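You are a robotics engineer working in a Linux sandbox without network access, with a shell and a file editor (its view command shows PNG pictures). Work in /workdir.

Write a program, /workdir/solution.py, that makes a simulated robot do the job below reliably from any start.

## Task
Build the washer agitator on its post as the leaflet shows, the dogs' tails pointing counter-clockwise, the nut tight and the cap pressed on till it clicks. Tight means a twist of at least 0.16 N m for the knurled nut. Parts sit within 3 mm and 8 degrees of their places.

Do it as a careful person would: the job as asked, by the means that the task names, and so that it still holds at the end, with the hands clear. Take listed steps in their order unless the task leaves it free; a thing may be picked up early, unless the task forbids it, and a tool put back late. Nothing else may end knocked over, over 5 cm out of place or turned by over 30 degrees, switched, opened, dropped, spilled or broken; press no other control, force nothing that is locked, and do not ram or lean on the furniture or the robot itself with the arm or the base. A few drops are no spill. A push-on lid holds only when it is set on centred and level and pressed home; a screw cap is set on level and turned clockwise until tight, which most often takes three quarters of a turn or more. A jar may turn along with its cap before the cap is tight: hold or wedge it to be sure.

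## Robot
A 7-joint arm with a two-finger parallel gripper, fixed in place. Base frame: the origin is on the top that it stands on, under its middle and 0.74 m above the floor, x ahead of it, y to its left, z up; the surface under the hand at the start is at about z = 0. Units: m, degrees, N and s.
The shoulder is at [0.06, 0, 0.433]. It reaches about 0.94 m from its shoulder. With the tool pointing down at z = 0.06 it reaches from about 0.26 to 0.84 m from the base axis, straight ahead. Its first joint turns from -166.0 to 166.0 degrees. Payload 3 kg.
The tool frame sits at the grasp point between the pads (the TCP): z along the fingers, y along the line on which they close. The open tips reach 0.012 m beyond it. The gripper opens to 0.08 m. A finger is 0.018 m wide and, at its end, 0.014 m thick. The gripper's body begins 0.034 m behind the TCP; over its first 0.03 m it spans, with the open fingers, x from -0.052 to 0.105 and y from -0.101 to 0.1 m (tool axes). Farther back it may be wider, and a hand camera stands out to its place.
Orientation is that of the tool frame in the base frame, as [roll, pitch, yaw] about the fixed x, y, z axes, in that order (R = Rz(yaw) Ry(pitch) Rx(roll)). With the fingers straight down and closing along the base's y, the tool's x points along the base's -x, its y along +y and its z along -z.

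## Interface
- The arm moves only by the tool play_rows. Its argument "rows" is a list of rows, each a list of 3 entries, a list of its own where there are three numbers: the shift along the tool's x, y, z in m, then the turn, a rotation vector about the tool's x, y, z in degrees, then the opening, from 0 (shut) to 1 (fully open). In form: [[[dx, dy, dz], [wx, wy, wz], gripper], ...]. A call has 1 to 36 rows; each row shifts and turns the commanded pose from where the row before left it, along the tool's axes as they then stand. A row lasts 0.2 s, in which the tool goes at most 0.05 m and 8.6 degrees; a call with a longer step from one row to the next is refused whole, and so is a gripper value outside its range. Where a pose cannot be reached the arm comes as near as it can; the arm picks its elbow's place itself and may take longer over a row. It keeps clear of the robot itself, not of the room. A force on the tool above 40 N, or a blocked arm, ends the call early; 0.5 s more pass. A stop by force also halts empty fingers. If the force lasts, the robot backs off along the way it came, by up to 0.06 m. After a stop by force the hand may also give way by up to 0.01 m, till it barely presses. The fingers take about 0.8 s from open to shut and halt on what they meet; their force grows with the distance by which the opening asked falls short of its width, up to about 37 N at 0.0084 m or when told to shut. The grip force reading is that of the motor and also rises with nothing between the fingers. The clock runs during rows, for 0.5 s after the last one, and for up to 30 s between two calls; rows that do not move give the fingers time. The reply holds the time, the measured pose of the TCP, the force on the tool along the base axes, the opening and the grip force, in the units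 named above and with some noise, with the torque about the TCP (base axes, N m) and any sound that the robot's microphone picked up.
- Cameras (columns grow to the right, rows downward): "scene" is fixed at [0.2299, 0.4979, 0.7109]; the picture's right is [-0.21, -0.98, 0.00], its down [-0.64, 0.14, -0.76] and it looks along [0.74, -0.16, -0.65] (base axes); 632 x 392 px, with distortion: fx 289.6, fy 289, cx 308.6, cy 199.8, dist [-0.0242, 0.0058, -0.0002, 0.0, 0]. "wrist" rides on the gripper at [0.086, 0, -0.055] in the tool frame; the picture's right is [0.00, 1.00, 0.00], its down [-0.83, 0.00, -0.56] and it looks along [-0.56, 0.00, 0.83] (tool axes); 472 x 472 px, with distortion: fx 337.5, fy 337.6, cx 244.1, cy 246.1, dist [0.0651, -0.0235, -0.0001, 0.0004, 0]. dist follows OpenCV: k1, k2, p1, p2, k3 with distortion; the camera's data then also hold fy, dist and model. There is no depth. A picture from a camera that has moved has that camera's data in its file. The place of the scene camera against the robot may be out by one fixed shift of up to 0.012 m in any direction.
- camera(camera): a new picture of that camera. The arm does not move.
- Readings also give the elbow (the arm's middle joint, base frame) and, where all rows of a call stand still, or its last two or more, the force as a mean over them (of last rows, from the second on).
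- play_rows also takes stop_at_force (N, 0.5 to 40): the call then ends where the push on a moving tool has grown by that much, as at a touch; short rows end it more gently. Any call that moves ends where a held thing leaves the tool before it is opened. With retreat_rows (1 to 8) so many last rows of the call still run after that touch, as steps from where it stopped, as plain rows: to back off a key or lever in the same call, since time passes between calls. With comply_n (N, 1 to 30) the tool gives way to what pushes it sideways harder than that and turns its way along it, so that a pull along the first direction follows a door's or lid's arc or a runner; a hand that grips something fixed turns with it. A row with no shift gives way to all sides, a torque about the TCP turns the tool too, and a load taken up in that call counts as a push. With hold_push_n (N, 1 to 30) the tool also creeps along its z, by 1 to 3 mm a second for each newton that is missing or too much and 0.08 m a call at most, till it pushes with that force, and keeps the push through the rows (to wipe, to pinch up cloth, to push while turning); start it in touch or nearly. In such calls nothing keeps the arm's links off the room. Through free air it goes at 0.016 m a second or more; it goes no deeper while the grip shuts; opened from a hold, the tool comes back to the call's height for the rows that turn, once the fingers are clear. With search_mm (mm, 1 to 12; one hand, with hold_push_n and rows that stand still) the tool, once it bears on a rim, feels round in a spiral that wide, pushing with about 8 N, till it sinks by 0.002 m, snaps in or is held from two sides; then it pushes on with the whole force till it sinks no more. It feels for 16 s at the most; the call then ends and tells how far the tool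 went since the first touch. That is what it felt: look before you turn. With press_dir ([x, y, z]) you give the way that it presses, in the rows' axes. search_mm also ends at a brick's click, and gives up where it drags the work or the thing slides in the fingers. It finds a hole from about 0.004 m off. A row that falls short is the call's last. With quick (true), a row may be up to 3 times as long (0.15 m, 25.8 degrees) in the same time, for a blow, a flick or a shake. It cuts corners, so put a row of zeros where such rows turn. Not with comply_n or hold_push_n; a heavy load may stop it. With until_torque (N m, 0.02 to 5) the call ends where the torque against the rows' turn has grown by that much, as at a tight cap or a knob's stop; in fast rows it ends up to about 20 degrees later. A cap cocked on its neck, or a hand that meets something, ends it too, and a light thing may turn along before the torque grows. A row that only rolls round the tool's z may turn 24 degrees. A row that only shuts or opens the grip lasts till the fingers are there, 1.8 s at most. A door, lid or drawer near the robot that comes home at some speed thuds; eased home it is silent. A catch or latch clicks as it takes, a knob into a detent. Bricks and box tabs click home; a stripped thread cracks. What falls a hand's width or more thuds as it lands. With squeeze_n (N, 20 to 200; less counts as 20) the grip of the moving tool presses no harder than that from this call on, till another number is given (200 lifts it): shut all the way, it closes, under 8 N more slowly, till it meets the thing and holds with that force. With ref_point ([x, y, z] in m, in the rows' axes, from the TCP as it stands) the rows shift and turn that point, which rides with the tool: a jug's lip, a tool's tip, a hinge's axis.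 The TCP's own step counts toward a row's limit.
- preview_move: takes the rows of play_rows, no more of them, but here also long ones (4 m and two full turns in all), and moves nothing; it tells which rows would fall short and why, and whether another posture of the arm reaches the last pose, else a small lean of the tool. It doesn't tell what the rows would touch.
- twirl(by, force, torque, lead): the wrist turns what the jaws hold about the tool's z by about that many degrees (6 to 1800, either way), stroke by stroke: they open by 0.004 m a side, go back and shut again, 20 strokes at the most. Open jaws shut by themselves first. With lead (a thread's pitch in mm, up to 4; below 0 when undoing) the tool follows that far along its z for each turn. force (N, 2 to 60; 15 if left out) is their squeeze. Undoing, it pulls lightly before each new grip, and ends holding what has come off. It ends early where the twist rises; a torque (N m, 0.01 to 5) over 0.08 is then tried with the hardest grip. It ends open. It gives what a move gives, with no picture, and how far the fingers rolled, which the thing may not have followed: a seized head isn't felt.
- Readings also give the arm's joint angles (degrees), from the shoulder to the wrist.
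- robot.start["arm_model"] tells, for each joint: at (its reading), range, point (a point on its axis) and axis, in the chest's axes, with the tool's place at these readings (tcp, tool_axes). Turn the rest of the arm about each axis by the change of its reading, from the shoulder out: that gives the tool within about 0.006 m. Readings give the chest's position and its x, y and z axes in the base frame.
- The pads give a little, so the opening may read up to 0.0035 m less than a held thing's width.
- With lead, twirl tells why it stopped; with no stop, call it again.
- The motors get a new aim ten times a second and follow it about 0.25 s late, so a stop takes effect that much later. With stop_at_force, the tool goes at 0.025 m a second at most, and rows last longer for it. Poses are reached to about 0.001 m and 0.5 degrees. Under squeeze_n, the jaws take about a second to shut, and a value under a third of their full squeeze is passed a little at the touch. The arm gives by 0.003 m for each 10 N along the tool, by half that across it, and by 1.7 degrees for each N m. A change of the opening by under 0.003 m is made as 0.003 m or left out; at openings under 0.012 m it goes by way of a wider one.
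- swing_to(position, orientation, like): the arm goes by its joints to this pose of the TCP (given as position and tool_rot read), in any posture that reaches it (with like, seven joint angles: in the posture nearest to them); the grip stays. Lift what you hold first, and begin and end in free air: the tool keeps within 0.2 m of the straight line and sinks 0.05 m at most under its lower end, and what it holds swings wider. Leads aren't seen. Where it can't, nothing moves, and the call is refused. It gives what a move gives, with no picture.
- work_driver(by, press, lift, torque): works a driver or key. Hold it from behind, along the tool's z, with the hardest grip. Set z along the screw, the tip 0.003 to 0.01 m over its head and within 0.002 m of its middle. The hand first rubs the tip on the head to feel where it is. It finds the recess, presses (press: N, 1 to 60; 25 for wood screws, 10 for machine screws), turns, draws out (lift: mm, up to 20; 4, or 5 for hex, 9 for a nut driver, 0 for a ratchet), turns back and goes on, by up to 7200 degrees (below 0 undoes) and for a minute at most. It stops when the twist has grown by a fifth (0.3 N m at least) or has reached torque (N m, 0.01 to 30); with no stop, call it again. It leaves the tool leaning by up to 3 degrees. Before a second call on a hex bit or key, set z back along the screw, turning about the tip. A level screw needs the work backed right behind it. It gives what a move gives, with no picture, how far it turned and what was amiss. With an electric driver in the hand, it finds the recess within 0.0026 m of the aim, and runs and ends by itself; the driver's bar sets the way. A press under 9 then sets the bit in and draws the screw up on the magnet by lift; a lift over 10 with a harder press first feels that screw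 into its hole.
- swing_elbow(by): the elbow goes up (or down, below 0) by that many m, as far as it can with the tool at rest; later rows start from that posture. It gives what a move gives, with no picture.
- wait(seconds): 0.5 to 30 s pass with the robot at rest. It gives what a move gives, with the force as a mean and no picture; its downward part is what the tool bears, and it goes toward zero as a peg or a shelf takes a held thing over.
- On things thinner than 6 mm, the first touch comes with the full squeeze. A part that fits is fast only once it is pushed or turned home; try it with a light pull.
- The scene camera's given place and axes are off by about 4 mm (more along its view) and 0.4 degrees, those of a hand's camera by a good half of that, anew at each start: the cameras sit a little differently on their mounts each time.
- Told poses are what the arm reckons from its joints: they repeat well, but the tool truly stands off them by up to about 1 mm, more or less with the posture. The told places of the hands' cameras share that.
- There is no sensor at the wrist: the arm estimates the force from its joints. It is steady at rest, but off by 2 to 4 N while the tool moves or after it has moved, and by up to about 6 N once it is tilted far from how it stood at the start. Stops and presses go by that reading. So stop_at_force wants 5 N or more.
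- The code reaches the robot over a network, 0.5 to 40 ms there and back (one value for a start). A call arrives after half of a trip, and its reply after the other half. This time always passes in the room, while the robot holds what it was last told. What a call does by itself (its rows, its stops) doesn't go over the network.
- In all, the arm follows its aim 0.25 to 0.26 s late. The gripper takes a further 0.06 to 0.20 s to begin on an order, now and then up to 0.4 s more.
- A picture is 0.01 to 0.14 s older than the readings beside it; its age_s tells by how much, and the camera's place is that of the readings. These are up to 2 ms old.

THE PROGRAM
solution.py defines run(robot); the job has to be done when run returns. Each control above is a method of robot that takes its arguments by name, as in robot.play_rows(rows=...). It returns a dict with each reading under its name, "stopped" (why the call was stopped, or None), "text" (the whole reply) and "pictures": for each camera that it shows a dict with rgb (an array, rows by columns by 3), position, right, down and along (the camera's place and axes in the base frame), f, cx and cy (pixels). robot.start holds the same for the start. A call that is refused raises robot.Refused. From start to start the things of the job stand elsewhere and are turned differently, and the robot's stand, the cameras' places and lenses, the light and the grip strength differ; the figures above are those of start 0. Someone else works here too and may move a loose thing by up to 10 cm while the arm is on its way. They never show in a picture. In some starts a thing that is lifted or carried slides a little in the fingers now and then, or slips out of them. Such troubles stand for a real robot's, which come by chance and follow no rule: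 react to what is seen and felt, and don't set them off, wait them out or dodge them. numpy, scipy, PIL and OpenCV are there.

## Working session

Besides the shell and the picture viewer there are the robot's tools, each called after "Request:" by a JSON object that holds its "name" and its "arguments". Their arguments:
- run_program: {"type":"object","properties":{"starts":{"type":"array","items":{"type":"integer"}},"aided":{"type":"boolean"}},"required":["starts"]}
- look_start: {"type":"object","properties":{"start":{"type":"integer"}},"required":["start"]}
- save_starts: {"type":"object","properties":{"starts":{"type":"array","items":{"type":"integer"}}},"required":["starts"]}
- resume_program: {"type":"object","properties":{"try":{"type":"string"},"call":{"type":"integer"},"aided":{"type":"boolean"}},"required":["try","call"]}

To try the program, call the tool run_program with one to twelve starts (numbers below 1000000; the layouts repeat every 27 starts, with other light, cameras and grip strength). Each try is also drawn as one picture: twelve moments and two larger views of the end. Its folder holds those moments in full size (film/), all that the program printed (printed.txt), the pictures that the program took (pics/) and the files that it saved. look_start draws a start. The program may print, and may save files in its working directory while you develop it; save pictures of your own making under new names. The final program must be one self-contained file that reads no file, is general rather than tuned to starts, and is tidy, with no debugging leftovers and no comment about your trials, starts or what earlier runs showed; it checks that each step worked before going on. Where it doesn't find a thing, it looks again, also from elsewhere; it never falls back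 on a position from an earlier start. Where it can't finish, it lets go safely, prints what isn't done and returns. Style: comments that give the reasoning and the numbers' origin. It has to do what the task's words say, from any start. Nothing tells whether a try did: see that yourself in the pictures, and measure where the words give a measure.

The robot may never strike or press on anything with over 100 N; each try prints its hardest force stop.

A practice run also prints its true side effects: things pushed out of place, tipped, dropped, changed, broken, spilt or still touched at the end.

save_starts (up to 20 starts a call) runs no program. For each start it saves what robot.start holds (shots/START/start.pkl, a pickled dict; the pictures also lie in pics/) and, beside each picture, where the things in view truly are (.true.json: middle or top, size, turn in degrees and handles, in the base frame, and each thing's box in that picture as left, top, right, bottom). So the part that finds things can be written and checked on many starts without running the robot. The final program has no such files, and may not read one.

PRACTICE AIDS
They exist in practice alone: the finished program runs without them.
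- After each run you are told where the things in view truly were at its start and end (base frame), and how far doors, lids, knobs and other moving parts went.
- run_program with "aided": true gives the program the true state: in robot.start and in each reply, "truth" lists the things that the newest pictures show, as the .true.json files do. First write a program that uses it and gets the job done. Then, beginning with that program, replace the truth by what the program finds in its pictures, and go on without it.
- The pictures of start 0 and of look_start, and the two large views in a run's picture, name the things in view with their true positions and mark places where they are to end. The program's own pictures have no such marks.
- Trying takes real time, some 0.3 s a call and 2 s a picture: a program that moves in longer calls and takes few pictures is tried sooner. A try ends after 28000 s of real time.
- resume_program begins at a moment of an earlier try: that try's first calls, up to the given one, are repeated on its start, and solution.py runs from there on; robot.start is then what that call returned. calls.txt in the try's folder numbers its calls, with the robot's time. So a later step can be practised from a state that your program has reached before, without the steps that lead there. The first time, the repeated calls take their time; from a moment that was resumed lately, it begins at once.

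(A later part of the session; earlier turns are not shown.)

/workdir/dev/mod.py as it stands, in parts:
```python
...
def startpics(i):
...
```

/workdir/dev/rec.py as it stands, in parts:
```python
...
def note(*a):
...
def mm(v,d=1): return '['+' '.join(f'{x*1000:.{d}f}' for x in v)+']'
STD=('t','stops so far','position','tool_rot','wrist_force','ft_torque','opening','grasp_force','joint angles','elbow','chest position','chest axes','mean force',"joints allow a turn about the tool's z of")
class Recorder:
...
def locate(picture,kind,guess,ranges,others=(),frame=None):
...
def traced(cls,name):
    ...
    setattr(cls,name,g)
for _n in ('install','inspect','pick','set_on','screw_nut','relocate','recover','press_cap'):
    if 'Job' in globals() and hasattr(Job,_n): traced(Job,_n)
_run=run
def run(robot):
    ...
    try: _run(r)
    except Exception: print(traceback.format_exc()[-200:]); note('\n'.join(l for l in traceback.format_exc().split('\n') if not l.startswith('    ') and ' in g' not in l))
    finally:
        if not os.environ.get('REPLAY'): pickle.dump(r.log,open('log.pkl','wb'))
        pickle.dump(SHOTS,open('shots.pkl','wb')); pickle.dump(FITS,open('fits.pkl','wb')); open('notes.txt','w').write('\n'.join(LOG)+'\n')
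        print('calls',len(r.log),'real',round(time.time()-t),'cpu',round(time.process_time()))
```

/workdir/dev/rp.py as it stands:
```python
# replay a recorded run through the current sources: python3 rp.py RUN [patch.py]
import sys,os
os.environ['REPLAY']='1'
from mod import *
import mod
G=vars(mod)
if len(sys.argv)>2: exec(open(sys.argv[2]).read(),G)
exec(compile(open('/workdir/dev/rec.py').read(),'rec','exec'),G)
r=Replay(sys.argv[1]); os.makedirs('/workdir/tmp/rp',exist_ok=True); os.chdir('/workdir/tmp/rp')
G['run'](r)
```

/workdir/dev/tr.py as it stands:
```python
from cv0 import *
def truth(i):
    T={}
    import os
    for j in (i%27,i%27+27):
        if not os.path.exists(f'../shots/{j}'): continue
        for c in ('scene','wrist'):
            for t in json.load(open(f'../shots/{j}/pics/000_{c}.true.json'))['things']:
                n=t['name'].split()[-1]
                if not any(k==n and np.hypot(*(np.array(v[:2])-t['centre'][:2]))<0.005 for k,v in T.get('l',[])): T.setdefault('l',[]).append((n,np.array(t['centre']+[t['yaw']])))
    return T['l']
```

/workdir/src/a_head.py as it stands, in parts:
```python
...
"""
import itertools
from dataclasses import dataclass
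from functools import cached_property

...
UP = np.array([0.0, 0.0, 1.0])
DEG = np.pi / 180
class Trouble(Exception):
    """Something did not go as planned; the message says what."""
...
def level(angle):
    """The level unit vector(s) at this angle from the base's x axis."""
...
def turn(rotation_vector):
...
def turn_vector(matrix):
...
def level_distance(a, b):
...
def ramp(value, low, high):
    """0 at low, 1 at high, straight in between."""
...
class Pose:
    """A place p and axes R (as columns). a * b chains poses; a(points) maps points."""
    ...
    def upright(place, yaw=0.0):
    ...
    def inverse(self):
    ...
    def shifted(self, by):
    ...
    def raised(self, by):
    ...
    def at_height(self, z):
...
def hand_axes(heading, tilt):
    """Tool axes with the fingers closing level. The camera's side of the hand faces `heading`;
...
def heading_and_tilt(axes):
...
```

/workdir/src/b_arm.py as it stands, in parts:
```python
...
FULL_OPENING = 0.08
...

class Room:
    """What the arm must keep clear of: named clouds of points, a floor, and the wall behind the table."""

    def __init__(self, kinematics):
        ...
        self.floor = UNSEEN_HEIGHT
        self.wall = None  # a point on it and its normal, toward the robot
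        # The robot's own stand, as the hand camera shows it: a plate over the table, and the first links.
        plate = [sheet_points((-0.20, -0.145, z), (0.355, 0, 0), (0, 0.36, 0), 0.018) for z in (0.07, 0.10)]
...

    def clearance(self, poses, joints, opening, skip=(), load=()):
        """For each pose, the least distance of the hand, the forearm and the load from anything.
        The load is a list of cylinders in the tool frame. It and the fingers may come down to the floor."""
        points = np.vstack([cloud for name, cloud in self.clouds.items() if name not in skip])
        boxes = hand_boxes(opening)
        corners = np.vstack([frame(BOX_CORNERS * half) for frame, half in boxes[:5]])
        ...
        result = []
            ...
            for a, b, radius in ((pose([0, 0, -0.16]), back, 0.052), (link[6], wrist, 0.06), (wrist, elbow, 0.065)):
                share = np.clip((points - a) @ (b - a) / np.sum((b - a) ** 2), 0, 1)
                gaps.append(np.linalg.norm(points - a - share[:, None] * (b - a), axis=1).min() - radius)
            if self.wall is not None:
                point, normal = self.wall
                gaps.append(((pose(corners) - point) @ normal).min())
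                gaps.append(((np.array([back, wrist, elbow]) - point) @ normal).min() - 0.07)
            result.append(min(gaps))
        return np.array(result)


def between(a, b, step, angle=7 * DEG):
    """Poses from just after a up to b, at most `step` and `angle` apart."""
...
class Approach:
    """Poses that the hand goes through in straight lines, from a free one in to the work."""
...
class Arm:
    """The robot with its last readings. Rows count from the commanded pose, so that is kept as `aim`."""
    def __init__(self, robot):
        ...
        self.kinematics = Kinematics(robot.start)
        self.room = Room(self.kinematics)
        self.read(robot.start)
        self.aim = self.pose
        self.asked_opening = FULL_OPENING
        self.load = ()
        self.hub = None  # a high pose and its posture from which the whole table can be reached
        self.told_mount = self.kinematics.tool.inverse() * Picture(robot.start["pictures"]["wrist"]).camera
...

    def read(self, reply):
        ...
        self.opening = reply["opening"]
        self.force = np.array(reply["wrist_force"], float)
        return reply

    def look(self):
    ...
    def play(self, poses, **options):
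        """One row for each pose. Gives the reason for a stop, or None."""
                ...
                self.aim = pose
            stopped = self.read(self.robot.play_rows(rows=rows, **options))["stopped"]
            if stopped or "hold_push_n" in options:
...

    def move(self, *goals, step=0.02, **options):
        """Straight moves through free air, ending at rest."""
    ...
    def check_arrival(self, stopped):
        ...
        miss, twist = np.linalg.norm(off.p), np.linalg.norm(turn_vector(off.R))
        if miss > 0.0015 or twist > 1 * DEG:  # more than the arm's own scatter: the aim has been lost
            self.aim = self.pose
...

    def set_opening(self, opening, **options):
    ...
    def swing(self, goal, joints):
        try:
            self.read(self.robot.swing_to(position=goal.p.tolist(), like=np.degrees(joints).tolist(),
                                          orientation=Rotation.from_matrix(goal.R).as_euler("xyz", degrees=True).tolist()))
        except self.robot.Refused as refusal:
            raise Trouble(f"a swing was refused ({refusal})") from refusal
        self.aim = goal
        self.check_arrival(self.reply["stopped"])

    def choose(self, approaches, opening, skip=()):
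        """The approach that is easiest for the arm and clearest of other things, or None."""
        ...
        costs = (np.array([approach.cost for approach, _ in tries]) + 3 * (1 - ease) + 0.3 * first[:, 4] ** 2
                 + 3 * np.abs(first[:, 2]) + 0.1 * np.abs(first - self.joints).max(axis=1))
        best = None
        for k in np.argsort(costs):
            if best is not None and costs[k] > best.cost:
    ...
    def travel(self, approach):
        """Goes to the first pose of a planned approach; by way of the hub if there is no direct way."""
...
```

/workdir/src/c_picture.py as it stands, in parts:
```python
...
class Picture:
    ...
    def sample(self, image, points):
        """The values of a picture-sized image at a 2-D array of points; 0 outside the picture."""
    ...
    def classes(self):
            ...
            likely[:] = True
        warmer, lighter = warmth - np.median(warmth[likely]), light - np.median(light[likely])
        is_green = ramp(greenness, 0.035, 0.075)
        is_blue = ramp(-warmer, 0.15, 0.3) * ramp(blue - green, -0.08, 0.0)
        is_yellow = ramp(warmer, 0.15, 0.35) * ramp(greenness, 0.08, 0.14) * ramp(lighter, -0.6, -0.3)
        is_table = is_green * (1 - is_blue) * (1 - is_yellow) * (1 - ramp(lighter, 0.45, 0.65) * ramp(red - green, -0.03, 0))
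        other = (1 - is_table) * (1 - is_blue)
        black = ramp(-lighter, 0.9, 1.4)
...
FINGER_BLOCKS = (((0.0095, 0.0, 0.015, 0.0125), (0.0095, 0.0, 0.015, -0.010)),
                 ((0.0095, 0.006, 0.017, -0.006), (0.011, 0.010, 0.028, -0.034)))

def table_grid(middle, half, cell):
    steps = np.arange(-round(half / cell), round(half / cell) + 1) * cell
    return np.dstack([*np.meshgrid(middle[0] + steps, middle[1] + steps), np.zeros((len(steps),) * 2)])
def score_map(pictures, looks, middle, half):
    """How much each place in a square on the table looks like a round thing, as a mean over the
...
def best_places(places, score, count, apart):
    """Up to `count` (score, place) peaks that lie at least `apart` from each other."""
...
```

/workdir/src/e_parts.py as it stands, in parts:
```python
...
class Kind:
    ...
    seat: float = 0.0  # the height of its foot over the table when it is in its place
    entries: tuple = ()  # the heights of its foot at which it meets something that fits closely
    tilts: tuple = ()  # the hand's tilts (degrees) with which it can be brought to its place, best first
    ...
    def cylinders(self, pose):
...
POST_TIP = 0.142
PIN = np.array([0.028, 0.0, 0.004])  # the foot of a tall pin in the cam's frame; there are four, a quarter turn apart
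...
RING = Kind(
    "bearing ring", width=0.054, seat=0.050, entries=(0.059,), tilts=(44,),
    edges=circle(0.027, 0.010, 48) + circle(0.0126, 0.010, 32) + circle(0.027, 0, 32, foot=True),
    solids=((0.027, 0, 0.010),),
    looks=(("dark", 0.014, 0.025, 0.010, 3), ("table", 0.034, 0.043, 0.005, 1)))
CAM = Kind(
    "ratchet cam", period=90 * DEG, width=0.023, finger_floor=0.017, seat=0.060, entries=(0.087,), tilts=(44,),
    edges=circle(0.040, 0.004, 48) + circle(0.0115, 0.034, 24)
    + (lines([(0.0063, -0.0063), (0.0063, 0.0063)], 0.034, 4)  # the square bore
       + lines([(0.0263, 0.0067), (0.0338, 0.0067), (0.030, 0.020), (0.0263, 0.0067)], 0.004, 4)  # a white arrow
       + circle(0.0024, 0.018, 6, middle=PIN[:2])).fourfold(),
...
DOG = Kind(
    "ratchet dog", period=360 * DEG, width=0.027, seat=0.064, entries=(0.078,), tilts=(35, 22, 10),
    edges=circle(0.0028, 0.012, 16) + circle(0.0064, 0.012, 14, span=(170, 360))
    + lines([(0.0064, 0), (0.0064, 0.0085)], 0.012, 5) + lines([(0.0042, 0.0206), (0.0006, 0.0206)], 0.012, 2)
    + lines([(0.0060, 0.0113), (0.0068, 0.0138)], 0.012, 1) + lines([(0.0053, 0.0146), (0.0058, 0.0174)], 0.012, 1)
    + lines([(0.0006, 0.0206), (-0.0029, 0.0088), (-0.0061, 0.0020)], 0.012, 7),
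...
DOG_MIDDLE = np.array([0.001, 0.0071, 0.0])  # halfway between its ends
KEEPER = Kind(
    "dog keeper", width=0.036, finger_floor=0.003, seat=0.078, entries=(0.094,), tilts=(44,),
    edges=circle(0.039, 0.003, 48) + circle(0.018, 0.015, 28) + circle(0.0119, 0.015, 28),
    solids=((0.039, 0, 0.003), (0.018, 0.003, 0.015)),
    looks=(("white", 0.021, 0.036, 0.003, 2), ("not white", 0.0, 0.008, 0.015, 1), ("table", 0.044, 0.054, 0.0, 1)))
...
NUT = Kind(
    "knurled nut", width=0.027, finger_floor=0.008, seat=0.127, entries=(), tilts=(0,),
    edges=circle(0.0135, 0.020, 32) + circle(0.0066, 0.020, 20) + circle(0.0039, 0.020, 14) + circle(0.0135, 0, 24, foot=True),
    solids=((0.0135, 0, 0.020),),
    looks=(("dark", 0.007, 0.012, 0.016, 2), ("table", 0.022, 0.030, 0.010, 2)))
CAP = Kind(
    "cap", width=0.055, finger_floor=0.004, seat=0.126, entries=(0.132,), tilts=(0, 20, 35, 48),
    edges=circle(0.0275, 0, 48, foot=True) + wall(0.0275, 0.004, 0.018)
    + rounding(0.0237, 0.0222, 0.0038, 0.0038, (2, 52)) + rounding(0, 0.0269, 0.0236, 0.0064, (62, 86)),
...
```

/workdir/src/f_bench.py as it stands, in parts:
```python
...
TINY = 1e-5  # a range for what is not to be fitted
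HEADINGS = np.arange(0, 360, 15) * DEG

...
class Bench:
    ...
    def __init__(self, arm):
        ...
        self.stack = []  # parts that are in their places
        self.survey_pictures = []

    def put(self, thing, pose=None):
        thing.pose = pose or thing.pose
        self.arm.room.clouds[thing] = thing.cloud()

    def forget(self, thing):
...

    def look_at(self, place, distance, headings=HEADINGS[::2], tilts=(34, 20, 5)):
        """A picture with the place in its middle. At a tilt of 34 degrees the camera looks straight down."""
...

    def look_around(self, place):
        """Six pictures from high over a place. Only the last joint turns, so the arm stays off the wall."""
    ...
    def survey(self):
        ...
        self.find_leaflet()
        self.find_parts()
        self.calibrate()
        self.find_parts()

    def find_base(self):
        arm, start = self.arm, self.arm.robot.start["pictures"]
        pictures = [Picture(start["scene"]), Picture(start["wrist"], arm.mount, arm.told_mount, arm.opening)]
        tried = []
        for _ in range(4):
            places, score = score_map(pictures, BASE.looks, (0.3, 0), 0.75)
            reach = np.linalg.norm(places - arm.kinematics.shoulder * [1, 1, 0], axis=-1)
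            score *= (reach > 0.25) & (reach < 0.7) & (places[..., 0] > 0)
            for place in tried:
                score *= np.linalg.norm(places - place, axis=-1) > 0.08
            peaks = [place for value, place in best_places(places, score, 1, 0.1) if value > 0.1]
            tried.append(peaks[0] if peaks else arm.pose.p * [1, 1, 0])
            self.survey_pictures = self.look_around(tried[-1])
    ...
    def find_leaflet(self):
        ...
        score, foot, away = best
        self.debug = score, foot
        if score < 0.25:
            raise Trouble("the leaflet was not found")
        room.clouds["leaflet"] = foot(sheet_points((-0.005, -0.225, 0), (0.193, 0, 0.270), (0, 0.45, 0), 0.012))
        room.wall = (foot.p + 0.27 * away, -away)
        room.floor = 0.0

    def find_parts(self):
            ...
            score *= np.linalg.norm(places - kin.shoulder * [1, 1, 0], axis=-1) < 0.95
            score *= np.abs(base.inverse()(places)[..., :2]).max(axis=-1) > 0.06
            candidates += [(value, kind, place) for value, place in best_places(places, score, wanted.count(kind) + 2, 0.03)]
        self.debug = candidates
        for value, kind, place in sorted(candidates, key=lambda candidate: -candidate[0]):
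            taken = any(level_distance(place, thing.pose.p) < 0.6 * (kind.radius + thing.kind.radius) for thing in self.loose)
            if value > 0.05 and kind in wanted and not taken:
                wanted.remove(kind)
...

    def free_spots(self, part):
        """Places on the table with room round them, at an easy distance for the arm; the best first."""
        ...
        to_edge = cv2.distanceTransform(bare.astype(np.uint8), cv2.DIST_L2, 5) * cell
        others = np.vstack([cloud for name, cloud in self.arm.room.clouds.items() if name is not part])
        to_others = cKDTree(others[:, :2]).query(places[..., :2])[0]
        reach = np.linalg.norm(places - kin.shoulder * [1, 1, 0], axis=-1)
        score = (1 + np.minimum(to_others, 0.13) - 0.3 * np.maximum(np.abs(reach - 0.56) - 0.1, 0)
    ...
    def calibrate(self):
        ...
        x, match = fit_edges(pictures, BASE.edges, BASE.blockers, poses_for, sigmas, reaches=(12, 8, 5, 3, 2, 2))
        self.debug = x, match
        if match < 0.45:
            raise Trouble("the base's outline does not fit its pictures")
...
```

View /workdir/tmp/m.png

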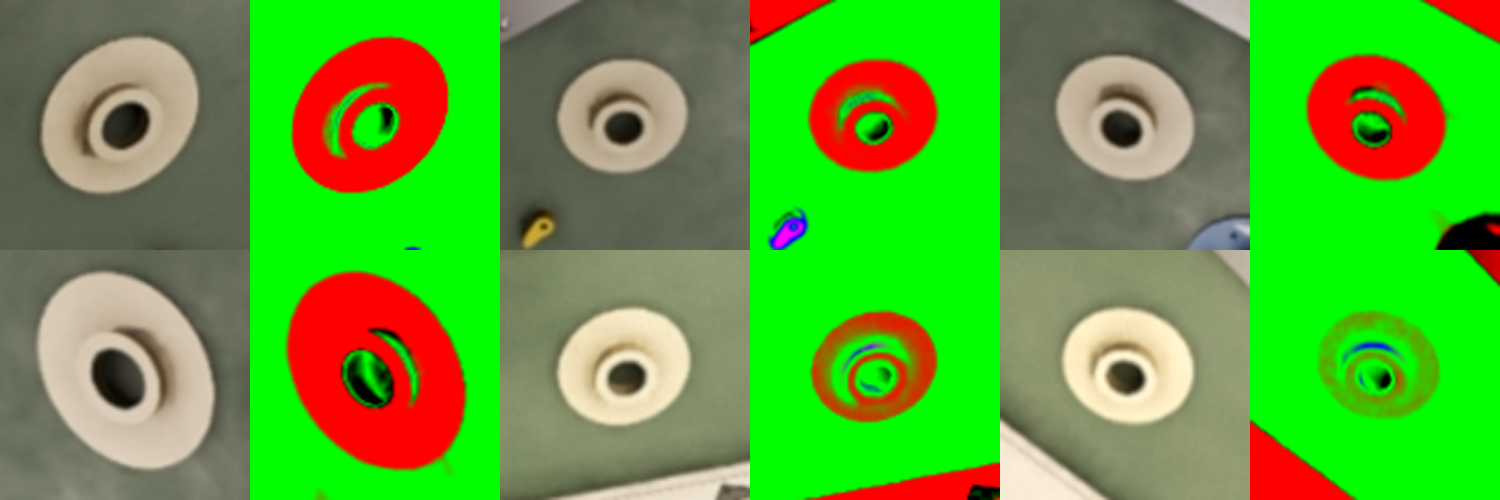

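```bash
cd /workdir/dev; ls ../shots | wc -l; ls ../runs/009_start3 | head; cat > t10.py <<'E'
from mod import *
import collections
SAMP={'ring':[(0.017,0.023,0.010)],'cam':[(0.034,0.037,0.004)],'keeper':[(0.024,0.035,0.003)],'auger':[(0.03,0.042,0.055)],'nut':[(0.009,0.011,0.02)],'cap':[(0.0,0.02,0.028)],'dog':[(0,0.002,0.012)]}
def feats(p):
    r,g,b=cv2.split(np.log(cv2.GaussianBlur(p.rgb,(0,0),0.7)+8))
    gr,w,l=g-(r+b)/2,r-b,(r+g+b)/3
    likely=(gr>0.07)&(gr<0.25)&(w>-0.05)&(w<0.5)&(l>3.5)
    F=np.dstack([r-g,b-g,l]); med=np.median(F[likely],axis=0)
    return F-med,med
S=collections.defaultdict(list); meds=[]
for i in sorted(int(x) for x in os.listdir('../shots')):
    T=truth(i)
    for which,p in zip(('scene','wrist'),startpics(i)):
        if which=='scene': continue
        F,med=feats(p); meds.append(med); F=F.astype(np.float32)
        for n,c in T:
            if n not in SAMP: continue
            for nm,(a,b,z) in ((n,SAMP[n][0]),('table',({'auger':0.075}.get(n,0.05),{'auger':0.08}.get(n,0.055),0))):
                X=np.array([c[0],c[1],z])+level(np.arange(24)*15*DEG)[None]*np.linspace(a,b,3)[:,None,None]
                if p.sample(p.usable,X).min()<0.99: continue
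                v=p.sample(F,X).reshape(-1,3); S[nm].append(np.median(v,0))
print('table med',np.percentile(meds,[0,50,100],axis=0).T.round(2).tolist())
for n,v in S.items(): print(n,len(v),np.percentile(v,[0,10,50,90,100],axis=0).T.round(2).tolist())
E
python3 t10.py
```

```text
40
calls.txt
film
film.png
pics
printed.txt
s-35.pkl
s-70.pkl
s0.pkl
s35.pkl
s70.pkl
table med [[-0.13, -0.05, 0.02], [-0.29, -0.23, -0.15], [4.58, 4.89, 5.16]]
ring 27 [[0.08, 0.12, 0.16, 0.19, 0.23], [0.09, 0.1, 0.14, 0.2, 0.25], [-1.14, -0.92, -0.61, -0.15, 0.02]]
cam 24 [[-0.33, -0.32, -0.13, -0.02, -0.01], [0.24, 0.32, 0.42, 0.49, 0.51], [-0.12, -0.07, 0.14, 0.29, 0.37]]
table 190 [[-0.02, -0.01, 0.0, 0.02, 0.03], [-0.06, -0.01, 0.01, 0.03, 0.06], [-0.25, -0.07, 0.07, 0.16, 0.21]]
dog 115 [[0.01, 0.05, 0.14, 0.21, 0.33], [-1.31, -0.74, -0.5, -0.19, -0.04], [-0.4, 0.13, 0.3, 0.44, 0.61]]
keeper 25 [[0.02, 0.05, 0.11, 0.15, 0.18], [-0.02, 0.02, 0.08, 0.12, 0.19], [0.34, 0.45, 0.53, 0.67, 0.71]]
auger 10 [[0.05, 0.06, 0.12, 0.12, 0.13], [0.13, 0.13, 0.15, 0.17, 0.2], [0.33, 0.41, 0.53, 0.64, 0.77]]
nut 13 [[0.13, 0.14, 0.17, 0.2, 0.23], [-0.03, -0.02, 0.07, 0.1, 0.13], [-0.98, -0.89, -0.68, -0.23, -0.13]]
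cap 15 [[-0.39, -0.38, -0.26, -0.22, -0.2], [0.39, 0.4, 0.47, 0.52, 0.55], [-0.0, 0.01, 0.15, 0.23, 0.28]]
```

```bash
cd /workdir; cp -r src tmp/src_v2; python3 - <<'E'
p='src/c_picture.py'; s=open(p).read()
s=s.replace('''        warmer, lighter = warmth - np.median(warmth[likely]), light - np.median(light[likely])
''','''        greener, warmer, lighter = (value - np.median(value[likely]) for value in (greenness, warmth, light))
''')
s=s.replace('''        is_table = is_green * (1 - is_blue) * (1 - is_yellow) * (1 - ramp(lighter, 0.45, 0.65) * ramp(red - green, -0.03, 0))
''','''        # The cream keeper is nearly as green as the table, but lighter by 0.35 or more.
        is_cream = ramp(lighter / 0.45 - greener / 0.10, 0.9, 1.2) * ramp(lighter, 0.15, 0.3)
        is_table = is_green * (1 - is_blue) * (1 - is_yellow) * (1 - is_cream)
''')
s=s.replace('''-0.034)))

def table_grid''','''-0.034)))


def table_grid''')
open(p,'w').write(s)

p='src/b_arm.py'; s=open(p).read()
s=s.replace('''    """What the arm must keep clear of: named clouds of points, a floor, and the wall behind the table."""''','''    """What the arm must keep clear of: named clouds of points, a floor, and walls."""''')
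s=s.replace('''        self.wall = None  # a point on it and its normal, toward the robot
''','''        self.walls = []  # for each a point on it, its normal toward the robot, and its height
''')
s=s.replace('''        points = np.vstack([cloud for name, cloud in self.clouds.items() if name not in skip])
        boxes''','''        points = self.points(skip)
        boxes''')
s=s.replace('''    def clearance(self, poses''','''    def points(self, skip=()):
        return np.vstack([cloud for name, cloud in self.clouds.items() if name not in skip])

    def clearance(self, poses''')
s=s.replace('''                share = np.clip((points - a) @ (b - a) / np.sum((b - a) ** 2), 0, 1)
                gaps.append(np.linalg.norm(points - a - share[:, None] * (b - a), axis=1).min() - radius)
            if self.wall is not None:
                point, normal = self.wall
                gaps.append(((pose(corners) - point) @ normal).min())
                gaps.append(((np.array([back, wrist, elbow]) - point) @ normal).min() - 0.07)
''','''                gaps.append(distance_to_line(points, a, b) - radius)
            for point, normal, height in self.walls:
                for ends, radius in ((pose(corners), 0.0), (np.array([back, wrist, elbow]), 0.07)):
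                    gaps.append(np.maximum((ends - point) @ normal, ends[:, 2] - height).min() - radius)
''')
s=s.replace('''class Room:''','''def distance_to_line(points, a, b):
    """How near the points come to the stretch from a to b."""
    share = np.clip((points - a) @ (b - a) / np.sum((b - a) ** 2), 0, 1)
    return np.linalg.norm(points - a - share[:, None] * (b - a), axis=1).min()


class Room:''')
s=s.replace('''        self.room = Room(self.kinematics)
        self.read(robot.start)''','''        self.room = Room(self.kinematics)
        self.sounds = ""  # all that has been heard since this was last emptied
        self.read(robot.start)''')
s=s.replace('''        self.hub = None  # a high''','''        self.variety = 0.0  # chance costs up to this size make a retry take another way
        self.chance = np.random.default_rng(0)
        self.hub = None  # a high''')
s=s.replace('''        self.force = np.array(reply["wrist_force"], float)
        return reply
''','''        self.sounds += reply.get("heard", "")

    def call(self, control, **arguments):
        """Uses one of the robot's controls. Gives the reason for a stop, or None."""
        try:
            self.read(getattr(self.robot, control)(**arguments))
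        except self.robot.Refused as refusal:
            self.aim = self.pose
            raise Trouble(f"{control} was refused ({refusal})") from refusal
        return self.reply["stopped"]
''')
s=s.replace('''self.read(self.robot.play_rows(rows=rows, **options))["stopped"]''','''self.call("play_rows", rows=rows, **options)''')
s=s.replace('''        try:
            self.read(self.robot.swing_to(position=goal.p.tolist(), like=np.degrees(joints).tolist(),
                                          orientation=Rotation.from_matrix(goal.R).as_euler("xyz", degrees=True).tolist()))
        except self.robot.Refused as refusal:
            raise Trouble(f"a swing was refused ({refusal})") from refusal
        self.aim = goal
        self.check_arrival(self.reply["stopped"])
''','''        self.aim = goal
        self.check_arrival(self.call("swing_to", position=goal.p.tolist(), like=np.degrees(joints).tolist(),
                                     orientation=Rotation.from_matrix(goal.R).as_euler("xyz", degrees=True).tolist()))
''')
s=s.replace('''        if miss > 0.0015 or twist > 1 * DEG:  # more''','''        if stopped or miss > 0.0015 or twist > 1 * DEG:  # more''')
s=s.replace('''+ 0.1 * np.abs(first - self.joints).max(axis=1))
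''','''+ 0.1 * np.abs(first - self.joints).max(axis=1)
                 + self.variety * self.chance.random(len(tries)))
''')
open(p,'w').write(s)

p='src/f_bench.py'; s=open(p).read()
s=s.replace('''        self.survey_pictures = []

''','''        self.survey_pictures = []
        self.leaflet = None  # the middle of its foot, with x pointing toward the wall
        self.let_downs = []  # (kind, place) where a closer look did not show what the survey had

''',1)
a=s.index('    def look_at('); b=s.index('    def look_around')
s=s[:a]+'''    def look_at(self, place, distance, headings=HEADINGS[::2], tilts=(34, 20, 5, 55), target=None):
        """A picture with the place in its middle. At a tilt of 34 degrees the camera looks straight down.
        Views in which something stands in front of the target are avoided."""
        poses, costs, others = [], [], self.arm.room.points([target])
        for heading, tilt in itertools.product(headings, tilts):
            camera = Pose(np.zeros(3), hand_axes(heading, tilt * DEG)) * self.arm.mount
            eye = place - distance * camera.R[:, 2]
            poses.append(Pose(eye - camera.p, hand_axes(heading, tilt * DEG)))
            hidden = target and ramp(-distance_to_line(others, eye, place), -target.kind.radius - 0.01, 0)
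            costs.append(abs(tilts[0] - tilt) / 30 + 5 * (hidden or 0))
        self.go(poses, costs)
        return self.arm.look()

'''+s[b:]
s=s.replace('''        self.find_parts()
        self.calibrate()
        self.find_parts()
''','''        self.find_parts()
        self.calibrate()
        self.find_parts()

    def survey_again(self, kind):
        """New pictures of the table; from more places if they don't show a part of this kind."""
        self.survey_pictures = self.look_around(self.base.pose.p)
        self.find_parts()
        for side in (180, 135, 225, 90, 270):
            if any(thing.kind is kind for thing in self.loose):
                return
            with suppress(Trouble):  # a place that can't be looked at is left out
                place = self.base.pose.p + 0.28 * level(self.leaflet.yaw + side * DEG)
                self.survey_pictures.append(self.look_at(place, 0.36))
                self.find_parts()
''')
s=s.replace("        self.debug = score, foot\n","").replace("        self.debug = candidates\n","").replace("        self.debug = x, match\n","")
s=s.replace('''        room.wall = (foot.p + 0.27 * away, -away)
        room.floor = 0.0
''','''        # The strip along the wall holds other things, such as a box of detergent.
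        room.walls = [(foot.p + 0.27 * away, -away, np.inf), (foot.p + 0.09 * away, -away, 0.2)]
        room.floor, self.leaflet = 0.0, foot
''')
s=s.replace('''[..., :2]).max(axis=-1) > 0.06
''','''[..., :2]).max(axis=-1) > 0.06
            behind, beside, _ = np.moveaxis(self.leaflet.inverse()(places), -1, 0)
            score *= behind < np.where(np.abs(beside) < 0.22, 0.0, 0.08)  # the leaflet has pictures of the parts
            for other, place in self.let_downs:
                score *= 1 - 0.5 * (other is kind) * (np.linalg.norm(places - place, axis=-1) < 0.02)
''')
s=s.replace("if value > 0.05 and kind in wanted","if value > 0.1 and kind in wanted")
s=s.replace('''        others = np.vstack([cloud for name, cloud in self.arm.room.clouds.items() if name is not part])
        to_others = cKDTree(others[:, :2]).query(places[..., :2])[0]
''','''        to_others = cKDTree(self.arm.room.points([part])[:, :2]).query(places[..., :2])[0]
''')
s=s.replace('''    def free_spots(self''','''    def measure(self, thing, picture):
        """Finds a thing that lies on the table near where it was last seen; tells whether it is there."""
        kind = thing.kind
        for _, place in best_places(*score_map([picture], kind.looks, thing.pose.p, 0.025), 1, 0.03):
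            frame = Pose.upright(place + UP * self.base.pose.p[2])
            guess = frame.shifted(-0.7 * DOG_MIDDLE) if kind is DOG else frame  # a dog's colour centres short of its middle
            others = [other for other in (self.base, *self.stack, *self.loose) if other is not thing and other.kind.height > 0.05]
            pose, match = locate(picture, kind, guess, (0.007, 0.007, TINY, TINY, TINY, kind.period / 2 + TINY), others, frame)
            if match > GOOD_MATCH:
                self.put(thing, pose)
                return True
        return False

    def inspect(self, part):
        """Looks at a loose part from above, and measures it and its neighbours."""
        picture = self.look_at(part.pose.p + UP * part.kind.height / 2, 0.26, target=part)
        if not self.measure(part, picture):
            self.let_downs.append((part.kind, part.pose.p))
            raise Trouble(f"the {part.kind.name} is not where it was")
        for thing in self.loose:
            if thing is not part and level_distance(thing.pose.p, part.pose.p) < 0.13:
                self.measure(thing, picture)

    def free_spots(self''')
s=s.replace('''HEADINGS = np''','''GOOD_MATCH = 0.45  # a right pose matches 0.6 or more of the edges in sight, a wrong one a third at most
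HEADINGS = np''')
open(p,'w').write(s)
p='src/a_head.py'; s=open(p).read()
s=s.replace("import itertools\n","import itertools\nfrom contextlib import suppress\n")
open(p,'w').write(s)
E
cat > src/g_job.py <<'E'


# ---------------------------------------------------------------------------------------------
# The hand: gripping, carrying and letting go
# ---------------------------------------------------------------------------------------------

STAND_OFF = 0.07  # this far back along the fingers, a part lies in the middle of the hand camera's picture
TOUCH = 6  # N; the force reading is off by up to 4 N in a move


def backed(pose, by=STAND_OFF):
    return pose.shifted(-by * pose.R[:, 2])


@dataclass
class Grip:
    """A way to hold a part: the tool's pose in the part's frame, and the width between the pads."""
    tool: Pose
    width: float
    cost: float = 0.0

    @property
    def room(self):
        """The opening with which the fingers come down round the part."""
        return np.clip(self.width + 0.018, 0.04, FULL_OPENING)

    def approach(self, pose):
        return Approach([backed(pose * self.tool), pose * self.tool], self.cost, label=self)


def grip_on(kind, heading, tilt, cost=0.0):
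    """A grip with the fingers' lowest corner 2 mm over what lies under them."""
    corner = 0.009 * abs(np.sin(tilt)) + 0.012 * np.cos(tilt)
    middle, width = np.zeros(3), kind.width
    if kind is DOG and abs(np.cos(heading)) > 0.9:
        middle = DOG_MIDDLE
    elif kind is DOG:
        middle, width = DOG_MIDDLE / 2, 0.0128  # across; gripped askew, it turns square to the pads
    elif kind in (RING, CAM, KEEPER):
        middle = -0.002 * level(heading)  # short of the bore, so that the hand's body passes the post with more room
    return Grip(Pose(middle + UP * (kind.finger_floor + 0.002 + corner), hand_axes(heading, tilt)), width, cost)


def all_grips(kind):
    """The grips that serve to move a part about on the table."""
    headings = [(heading, 0) for heading in HEADINGS]
    if kind is DOG:
        headings = [(side + skew * DEG, abs(skew) / 10) for side in (0, np.pi) for skew in (0, -12, 12)]
        headings += [(side + skew * DEG, abs(skew) / 20) for side in (-np.pi / 2, np.pi / 2) for skew in range(-45, 46, 15)]
    return [grip_on(kind, heading, tilt * DEG, cost) for heading, cost in headings for tilt in (0, 20, 35, 48)]


class Hand:
    def __init__(self, arm, bench):
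        self.arm, self.bench = arm, bench
        self.part = None  # the part between the fingers
        self.held = None  # its pose in the tool frame
        self.gripped = None  # the same, as it was when the fingers had shut
        self.width = 0.0  # the opening that it gave then

    @property
    def holding(self):
        return self.part is not None and self.arm.asked_opening == 0 and self.arm.opening > 0.005

    @property
    def foot(self):
        """The held part's pose, from the arm's readings."""
        return self.arm.pose * self.held

    def tool_for(self, pose):
        """The tool's pose that puts the held part at this pose; a round part may keep its turn."""
        if not self.part.kind.period:
            pose = Pose.upright(pose.p, (self.arm.aim * self.held).yaw)
        return pose * self.held.inverse()

    def plan_pick(self, part, grips, pose=None):
        approaches = [grip.approach(pose or part.pose) for grip in grips]
        return self.arm.choose(approaches, grips[0].room, skip=[part]) if grips else None

    def check_place(self, part):
        """Measures a loose part from close by; it may have been moved since it was last seen."""
        kind = part.kind
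        ranges = (0.004, 0.004, TINY, TINY, TINY, 12 * DEG if kind.period else TINY)
        pose, match = locate(self.arm.look(), kind, part.pose, ranges, [self.bench.base])
        if match < GOOD_MATCH:
            raise Trouble(f"the {kind.name} is not where it was")
        self.bench.put(part, pose)

    def pick(self, part, approach):
        arm, kind, grip = self.arm, part.kind, approach.label
        arm.set_opening(grip.room)
        arm.travel(approach)
        self.check_place(part)
        arm.move(backed(part.pose * grip.tool), backed(part.pose * grip.tool, 0.035), step=0.015)
        arm.move(part.pose * grip.tool, step=0.005, stop_at_force=8)
        self.check_place(part)
        held = arm.pose.inverse() * part.pose
        arm.set_opening(0.0)
        if abs(arm.opening - grip.width) > 0.005:
            raise Trouble(f"the fingers did not close on the {kind.name}")
        self.bench.forget(part)
        self.part, self.held, self.width = part, held, arm.opening
        arm.load = kind.cylinders(held)
        arm.move(arm.aim.raised(0.012), backed(arm.aim.raised(0.012), 0.04), step=0.012)
        self.measure(arm.look(), 50 * DEG if grip.width < kind.width else 8 * DEG)
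        self.gripped = held

    def measure(self, picture, twist=8 * DEG):
        """Finds the part in the hand again; it may have slid between the pads, or turned on them."""
        kind, tool = self.part.kind, picture.tool
        if not self.holding:
            raise Trouble(f"the {kind.name} has slipped out of the fingers")
        frame, twist = Pose.upright(tool.p, heading_and_tilt(tool.R)[0]), twist if kind.period else TINY
        best = (None, 0.0)
        for slide, pitch in ((0.004, 6 * DEG), (0.012, 25 * DEG)):
            if best[1] < GOOD_MATCH + 0.15:
                found = locate(picture, kind, tool * self.held, (slide, 0.0025, slide, 1 * DEG, pitch, twist),
                               [self.bench.base, *self.bench.stack], frame)
                best = max(best, found, key=lambda item: item[1])
        if best[1] < GOOD_MATCH:
            raise Trouble(f"the {kind.name} is not seen in the hand")
        self.part.pose, self.held = best[0], tool.inverse() * best[0]
        self.arm.load = kind.cylinders(self.held)

    def check_grip(self):
        """The fingers and the hand's body have only a few millimetres to spare at the post."""
        slid = self.gripped * self.held.inverse()
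        if np.linalg.norm(slid.p[[0, 2]]) > 0.004 or abs(turn_vector(slid.R)[1]) > 7 * DEG:
            raise Trouble(f"the {self.part.kind.name} has slid in the fingers")

    def lower(self, pose):
        """Lowers the held part to a little under this pose, or until it touches something."""
        self.arm.play(between(self.arm.aim, self.tool_for(pose.raised(-0.002)), 0.004), stop_at_force=TOUCH)

    def let_go(self):
        arm = self.arm
        if arm.asked_opening == 0:
            arm.set_opening(min(arm.opening + 0.010, FULL_OPENING))
        arm.load, self.part = (), None
        arm.move(backed(arm.aim), step=0.012)
        arm.set_opening(FULL_OPENING)

    def put_down(self, poses):
        """Sets the held part on the table, at the best of these poses."""
        arm, bench, part = self.arm, self.bench, self.part
        tools = [pose * self.held.inverse() for pose in poses]
        approach = arm.choose([Approach([tool.raised(0.04), tool, backed(tool)], label=pose)
                               for tool, pose in zip(tools, poses)], arm.opening + 0.012)
        if approach is None:
            raise Trouble(f"there is no way to set the {part.kind.name} down")
        arm.travel(approach)
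        with suppress(Trouble):  # even if it can't be made out, the table will be felt
            self.measure(arm.look())
        self.lower(approach.label)
        if not self.holding:
            raise Trouble(f"the {part.kind.name} has slipped out of the fingers")
        bench.loose.append(part)
        bench.put(part, approach.label)
        self.let_go()

    def relocate(self, part, final_grips):
        """Moves a part to a free place, turned so that it can be taken with one of the final grips."""
        kind = part.kind
        pick = self.plan_pick(part, all_grips(kind))
        if pick is None:
            raise Trouble(f"there is no way to grip the {kind.name}")
        options = []
        for spot in self.bench.free_spots(part):
            for yaw in HEADINGS[::2]:
                pose = Pose.upright(spot, yaw)
                down = self.plan_pick(part, [pick.label], pose)
                again = down and (self.plan_pick(part, final_grips, pose) if kind is DOG else down)
                if again:
                    options.append((down.cost + again.cost, pose))
            if options:
                self.pick(part, pick)
                self.put_down([pose for _, pose in sorted(options, key=lambda option: option[0])[:2]])
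                return
        raise Trouble(f"there is no free place for the {kind.name}")


# ---------------------------------------------------------------------------------------------
# The job
# ---------------------------------------------------------------------------------------------

NUT_TWIST = 0.28  # N m; 0.16 is asked for, and the arm's reading of it may be off by 0.1
NUT_PITCH = 1.25  # mm, as for an M8 thread
NUT_TRAVEL = 0.0075  # from where the nut meets the thread down to the auger


class Job:
    def __init__(self, robot):
        self.arm = Arm(robot)
        self.bench = Bench(self.arm)
        self.hand = Hand(self.arm, self.bench)

    def run(self):
        self.bench.survey()
        for kind in STEPS:
            self.install(kind)
        self.arm.move(self.arm.aim.raised(0.05))

    def install(self, kind):
        for attempt in range(7):
            self.arm.variety = 0.5 * attempt
            try:
                if attempt:
                    self.recover(kind)
                self.fetch(kind)
                self.set_on()
                return
            except Trouble as trouble:
                print(f"{kind.name}: {trouble}")
        raise Trouble(f"the {kind.name} could not be put in its place")

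    def recover(self, kind):
        self.empty_hand()
        self.bench.survey_again(kind)

    def empty_hand(self):
        """Sets down what the hand still holds, and draws it clear."""
        arm, bench, hand = self.arm, self.bench, self.hand
        if hand.holding:
            if level_distance(hand.foot.p, bench.base.pose.p) < 0.04:
                arm.move(arm.aim.raised(max(POST_TIP + 0.012 - hand.foot.p[2], 0)), step=0.005, stop_at_force=15)
            hand.put_down([Pose.upright(spot, yaw) for spot in bench.free_spots(hand.part) for yaw in HEADINGS[::2]])
        else:
            with suppress(Trouble):  # the way back may lie beyond the arm's reach
                hand.let_go()
            arm.set_opening(FULL_OPENING)

    # Places

    def seats(self, kind):
        """The poses that a part of this kind may end in."""
        bench = self.bench
        if kind is DOG:
            pins = [self.support(DOG).pose * Pose.upright([0, 0, 0], k * 90 * DEG) * Pose.upright(PIN) for k in range(4)]
            return [pin for pin in pins if all(level_distance(pin.p, thing.pose.p) > 0.01 for thing in bench.stack)]
        yaws = np.arange(4) * 90 * DEG if kind is CAM else HEADINGS
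        return [bench.base.pose * Pose.upright(UP * kind.seat, yaw) for yaw in yaws]

    def support(self, kind):
        """What a part of this kind is lined up with."""
        return self.bench.stack[STEPS.index(CAM)] if kind is DOG else self.bench.base

    def plan_setting(self, kind, tool):
        """The best way to bring a part, with the tool at this pose in its frame, down onto one of its seats."""
        bench, approaches = self.bench, []
        for seat in self.seats(kind):
            over = seat.raised(0.027) if kind is DOG else seat.at_height(POST_TIP + 0.012)
            approaches.append(Approach([over * tool, seat * tool, backed(seat * tool)], label=seat))
        return self.arm.choose(approaches, kind.width + 0.008, skip=[bench.base, *bench.stack])

    def setting_grips(self, kind):
        """The grips with which a part of this kind can be brought to its place. Grips that lie a period
        apart need the same moves there. A dog is gripped with the camera toward the post."""
        period, grips = kind.period or 15 * DEG, []
        for rank, tilt in enumerate(np.radians(kind.tilts)):
            for heading in [np.pi] if kind is DOG else HEADINGS[:round(period / (15 * DEG))]:
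                plan = self.plan_setting(kind, grip_on(kind, heading, tilt).tool)
                if plan:
                    grips += [grip_on(kind, heading + k * period, tilt, 0.3 * rank + plan.cost)
                              for k in range(round(2 * np.pi / period))]
        return grips

    def fetch(self, kind):
        """Ends with a part of this kind in the hand, gripped so that it can be set in its place."""
        bench, hand = self.bench, self.hand
        parts = [thing for thing in bench.loose if thing.kind is kind]
        if not parts:
            raise Trouble(f"no {kind.name} is to be seen")
        part = min(parts, key=lambda thing: level_distance(thing.pose.p, bench.base.pose.p))
        bench.inspect(part)
        grips = self.setting_grips(kind)
        approach = hand.plan_pick(part, grips)
        if approach is None:
            hand.relocate(part, grips)
            bench.inspect(part)
            approach = hand.plan_pick(part, grips)
        if approach is None:
            raise Trouble(f"there is no way to grip the {kind.name}")
        hand.pick(part, approach)

    # Setting

    def line_up(self, seat):
        """Measures the part and what it goes onto in one picture, so that the camera's and the arm's own
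        errors drop out. Gives the seat as it is seen from here."""
        bench, hand = self.bench, self.hand
        picture, support = self.arm.look(), self.support(hand.part.kind)
        hand.measure(picture)
        others = [thing for thing in (bench.base, *bench.stack, hand.part) if thing is not support]
        pose, match = locate(picture, support.kind, support.pose, (0.002, 0.002, 0.001, TINY, TINY, 3 * DEG), others)
        return pose * support.pose.inverse() * seat if match > GOOD_MATCH else seat

    def hover(self, seat, height):
        """Brings the part in line with its seat, with its foot at this height. Gives the seat as seen from there."""
        arm, hand = self.arm, self.hand
        arm.move(hand.tool_for(seat.at_height(height)), step=0.005, stop_at_force=TOUCH + 2)
        seat = self.line_up(seat)
        hand.check_grip()
        arm.move(hand.tool_for(seat.at_height(height)))
        return seat

    def feel_in(self, push):
        """Lets the part, which bears on a rim, feel round for the way in and go down it."""
        arm = self.arm
        arm.play([arm.aim] * 4, hold_push_n=push, search_mm=3, press_dir=(arm.aim.R.T @ -UP).tolist())

    def set_on(self):
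        arm, bench, hand = self.arm, self.bench, self.hand
        part, kind = hand.part, hand.part.kind
        hand.check_grip()
        approach = self.plan_setting(kind, hand.held.inverse())
        if approach is None:
            raise Trouble(f"there is no way to bring the {kind.name} to its place")
        arm.travel(approach)
        seat = self.hover(approach.label, hand.foot.p[2])
        for attempt in range(3):
            seat = self.hover(seat, kind.entry + 0.004)
            if {NUT: self.screw_on, CAP: self.press_on}.get(kind, self.slide_on)(seat, attempt):
                break
        else:
            raise Trouble(f"the {kind.name} does not go down to its place")
        hand.let_go()
        ranges = (0.003, 0.003, 0.004, TINY, TINY, 12 * DEG if kind.period else TINY)
        pose, match = locate(arm.look(), kind, seat, ranges, [bench.base, *bench.stack])
        bench.stack.append(part)
        bench.put(part, pose.at_height(seat.p[2]))

    def is_down(self, seat):
        """Whatever a part can catch on lies 6 mm or more over its seat."""
        return self.hand.foot.p[2] < seat.p[2] + 0.0025

    def slide_on(self, seat, attempt):
        """The cam's square bore has 3 degrees of play, so a retry turns the part by about that much."""
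        self.hand.lower(seat * Pose.upright([0, 0, 0], (0, 2.5, -2.5)[attempt] * DEG))
        if not self.is_down(seat):
            self.feel_in(10)
        self.hand.measure(self.arm.look())
        return self.is_down(seat)

    def press_on(self, seat, attempt):
        self.arm.sounds = ""
        self.hand.lower(seat)
        self.feel_in(30 if attempt else 25)
        self.hand.measure(self.arm.look())
        return self.is_down(seat) and ("snap" in self.arm.sounds or "click" in self.arm.sounds)

    def screw_on(self, seat, attempt):
        arm, hand = self.arm, self.hand
        hand.lower(seat.raised(NUT_TRAVEL))
        if not self.is_down(seat.raised(NUT_TRAVEL)):
            self.feel_in(10)
        hand.measure(arm.look())
        if not self.is_down(seat.raised(NUT_TRAVEL)):
            return False
        for _ in range(6):  # a call gives two to three of the six turns
            stopped = arm.call("twirl", by=1800, force=20, torque=NUT_TWIST, lead=NUT_PITCH)
            arm.aim, arm.asked_opening = arm.pose, arm.opening
            if stopped and self.nut_is_tight():
                return True
        raise Trouble("the nut does not get tight")

    def nut_is_tight(self):
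        """The twist is read at rest, where the reading is steady. The arm gives by 1.7 degrees for each
        N m and the pads by more, so a step of 0.8 degrees adds about 0.15 N m to a nut that holds."""
        arm = self.arm
        arm.set_opening(0.0)
        slack, tight = arm.reply["ft_torque"][2], False
        for _ in range(8):
            if not tight:
                arm.play([arm.aim * Pose.upright([0, 0, 0], 0.8 * DEG)] * 3)
                tight = abs(arm.reply["ft_torque"][2] - slack) > NUT_TWIST
        arm.set_opening(NUT.width + 0.012)
        return tight


def run(robot):
    Job(robot).run()
E
python3 - <<'E'
p='/workdir/src/e_parts.py'; s=open(p).read()
s=s.replace("    entries: tuple = ()  # the heights of its foot at which it meets something that fits closely","    entry: float = 0.0  # the height of its foot at which it meets something that fits closely")
import re
s=re.sub(r"entries=\(([0-9.]+),\)",r"entry=\1",s).replace("entries=()","entry=POST_TIP")
open(p,'w').write(s)
p='/workdir/dev/rec.py'; s=open(p).read()
s=s.replace("""for _n in ('install','inspect','pick','set_on','screw_nut','relocate','recover','press_cap'):
    if 'Job' in globals() and hasattr(Job,_n): traced(Job,_n)""","""for _c in (Job,Hand,Bench):
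  for _n in ('install','inspect','pick','set_on','screw_on','relocate','recover','press_on','put_down','survey_again','find_stray','set_upright'):
    if hasattr(_c,_n): traced(_c,_n)
_fp=Bench.find_parts
def _f(self,*a):
    _fp(self,*a); note('  parts',*[f'{t.kind.name[-4:]}{mm(t.pose.p[:2],0)}' for t in self.loose])
Bench.find_parts=_f
_pk=Hand.pick
def _p(self,part,ap,*a):
    h,t=heading_and_tilt((part.pose*ap.label.tool).R); note(f'  grip cost {ap.cost:.1f} heading {h/DEG:.0f} tilt {t/DEG:.0f}'); return _pk(self,part,ap,*a)
Hand.pick=_p
def print(*a,_print=print): note('PRINT',*a); _print(*a)""")
s=s.replace("finally:\n","finally:\n        print=__import__('builtins').print\n",1).replace("except Exception: print(traceback","except Exception: __import__('builtins').print(traceback")
open(p,'w').write(s)
E
dev/build.sh dev/rec.py; cd dev; python3 rp.py 019_start0; head -30 ../tmp/rp/notes.txt | cut -c1-250
```

```text
1544 solution.py
bearing ring: the bearing ring is not where it was
 RuntimeError(f'replay diverged at {self.k}: {name} vs {n}')
                ^^^^^^^^^^^^^^^^^^^^^^^^^^^^^^^^^^^^^^^^^^^^^^^^^^^^^^^^^^^^^^^^^
RuntimeError: replay diverged at 34: play_rows vs camera

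calls 34 real 9 cpu 11
  #1 swing 0  t2.0 p[537.7 127.3 400.2] F[0.4, -1.6, 0.1] o80.1 g0.1 [14, -7, 1, 131, 0, 56, 0] 
  #2 swing 0  t6.0 p[538.0 128.5 399.6] F[-0.1, -1.7, -0.3] o80.1 g0.0 [13, -7, 2, 131, 0, 56, 105] 
  #4 swing 0  t8.2 p[538.1 128.3 399.4] F[0.5, -0.8, -0.6] o80.1 g0.0 [16, -7, -1, 131, 0, 56, 45] 
  #6 swing 0  t10.3 p[538.1 128.5 399.9] F[0.8, -1.8, 0.1] o80.1 g0.1 [18, -7, -3, 131, 0, 56, -14] 
  #8 swing 0  t12.5 p[538.2 128.5 399.8] F[0.7, -0.7, 0.1] o80.1 g0.1 [16, -7, -1, 132, 0, 55, -75] 
  #10 swing 0  t14.7 p[538.1 128.2 399.4] F[0.5, -0.4, 0.8] o80.1 g0.0 [19, -7, -4, 132, -1, 55, -135] 
  #12 swing 0  t16.9 p[538.3 127.7 400.0] F[-0.4, -0.6, 0.6] o80.1 g0.1 [16, -7, -1, 132, 0, 55, -195] 
 L0 #13 base m0.80 p[538.8 130.3 -1.5] yaw-0.9 lean0.0 d[-0.5 0.3 -1.5] r[ 0.   0.  -0.9]
 L1 #13 base m0.81 p[541.4 129.0 -1.4] yaw-0.3 lean0.0 d[2.1 -1.1 -1.4] r[-0.  -0.  -0.3]
 L2 #13 base m0.84 p[541.0 131.6 -1.6] yaw-0.6 lean0.0 d[1.7 1.6 -1.6] r[-0.  -0.  -0.6]
  parts cap[583 279] eper[703 87]  dog[851 89] ring[420 255]  dog[748 1]  dog[641 -45]  dog[670 253]  cam[763 194] uger[499 -3]  nut[406 128]
  #14 swing 0  t26.1 p[546.2 193.5 177.7] F[0.7, -0.9, 0.9] o80.1 g0.0 [32, 34, 1, 111, -36, 70, -29] 
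  #16 swing 0  t27.8 p[601.6 148.5 177.6] F[1.1, -2.7, 0.4] o80.1 g0.1 [15, 50, 0, 80, 0, 94, 0] 
  #18 swing 0  t30.5 p[497.1 135.2 185.9] F[0.1, -1.2, 1.0] o80.1 g0.2 [19, 14, -1, 145, 1, 21, 21] 
  #20 play_ 4  t32.0 p[497.2 135.2 220.2] F[-0.8, -1.2, 0.3] o80.1 g0.1  
  #21 swing 0  t33.8 p[577.2 80.9 220.1] F[0.1, -1.9, 0.0] o80.1 g0.0 [-2, 29, 0, 112, 35, 73, 32] 
  #22 play_ 5  t35.4 p[577.2 80.7 177.7] F[0.2, -2.5, 0.2] o80.1 g0.1  
  parts ring[418 256] cap[583 281] eper[705 87]  dog[751 0]  dog[855 90]  dog[642 -47]  dog[671 254]  cam[765 196] uger[499 -6]  nut[406 127]
install bearing ring
inspect bearing ring
  #24 swing 0  t41.9 p[451.5 273.2 167.4] F[0.3, -2.9, 1.3] o80.1 g0.1 [33, 32, 1, 114, 2, 68, 3] 
 L3 #25 g ring m0.91 p[416.7 257.6 0.5] yaw0.0 lean0.0 d[0.0 0.2 -0.0] r[-0.  0.  0.]
  grip cost 0.5 heading -150 tilt 44
pick bearing ring 
  #26 play_ 1  t43.8 p[451.5 273.3 167.4] F[0.3, -2.9, 1.3] o72.1 g0.0  
  #27 swing 0  t45.2 p[460.6 283.3 68.0] F[-0.1, -2.5, 1.4] o72.1 g0.1 [33, 52, 2, 96, 2, 76, 3] 
 L4 #28 g ring m0.78 p[416.7 257.5 0.5] yaw0.0 lean0.0 d[-0.0 -0.1 -0.0] r[ 0. -0.  0.]
  #29 play_ 6  t47.0 p[439.4 270.6 43.1] F[-0.1, -2.8, 1.1] o72.1 g0.1  
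  #30 play_ 10 {'stop_at_force': 8} t49.5 p[418.3 258.2 17.0] F[0.9, -1.7, 2.0] o72.1 g0.0  
 L5 #31 g ring m0.40 p[416.6 257.4 0.5] yaw0.0 lean0.0 d[-0.1 -0.1 0.0] r[ 0. -0. -0.]
```

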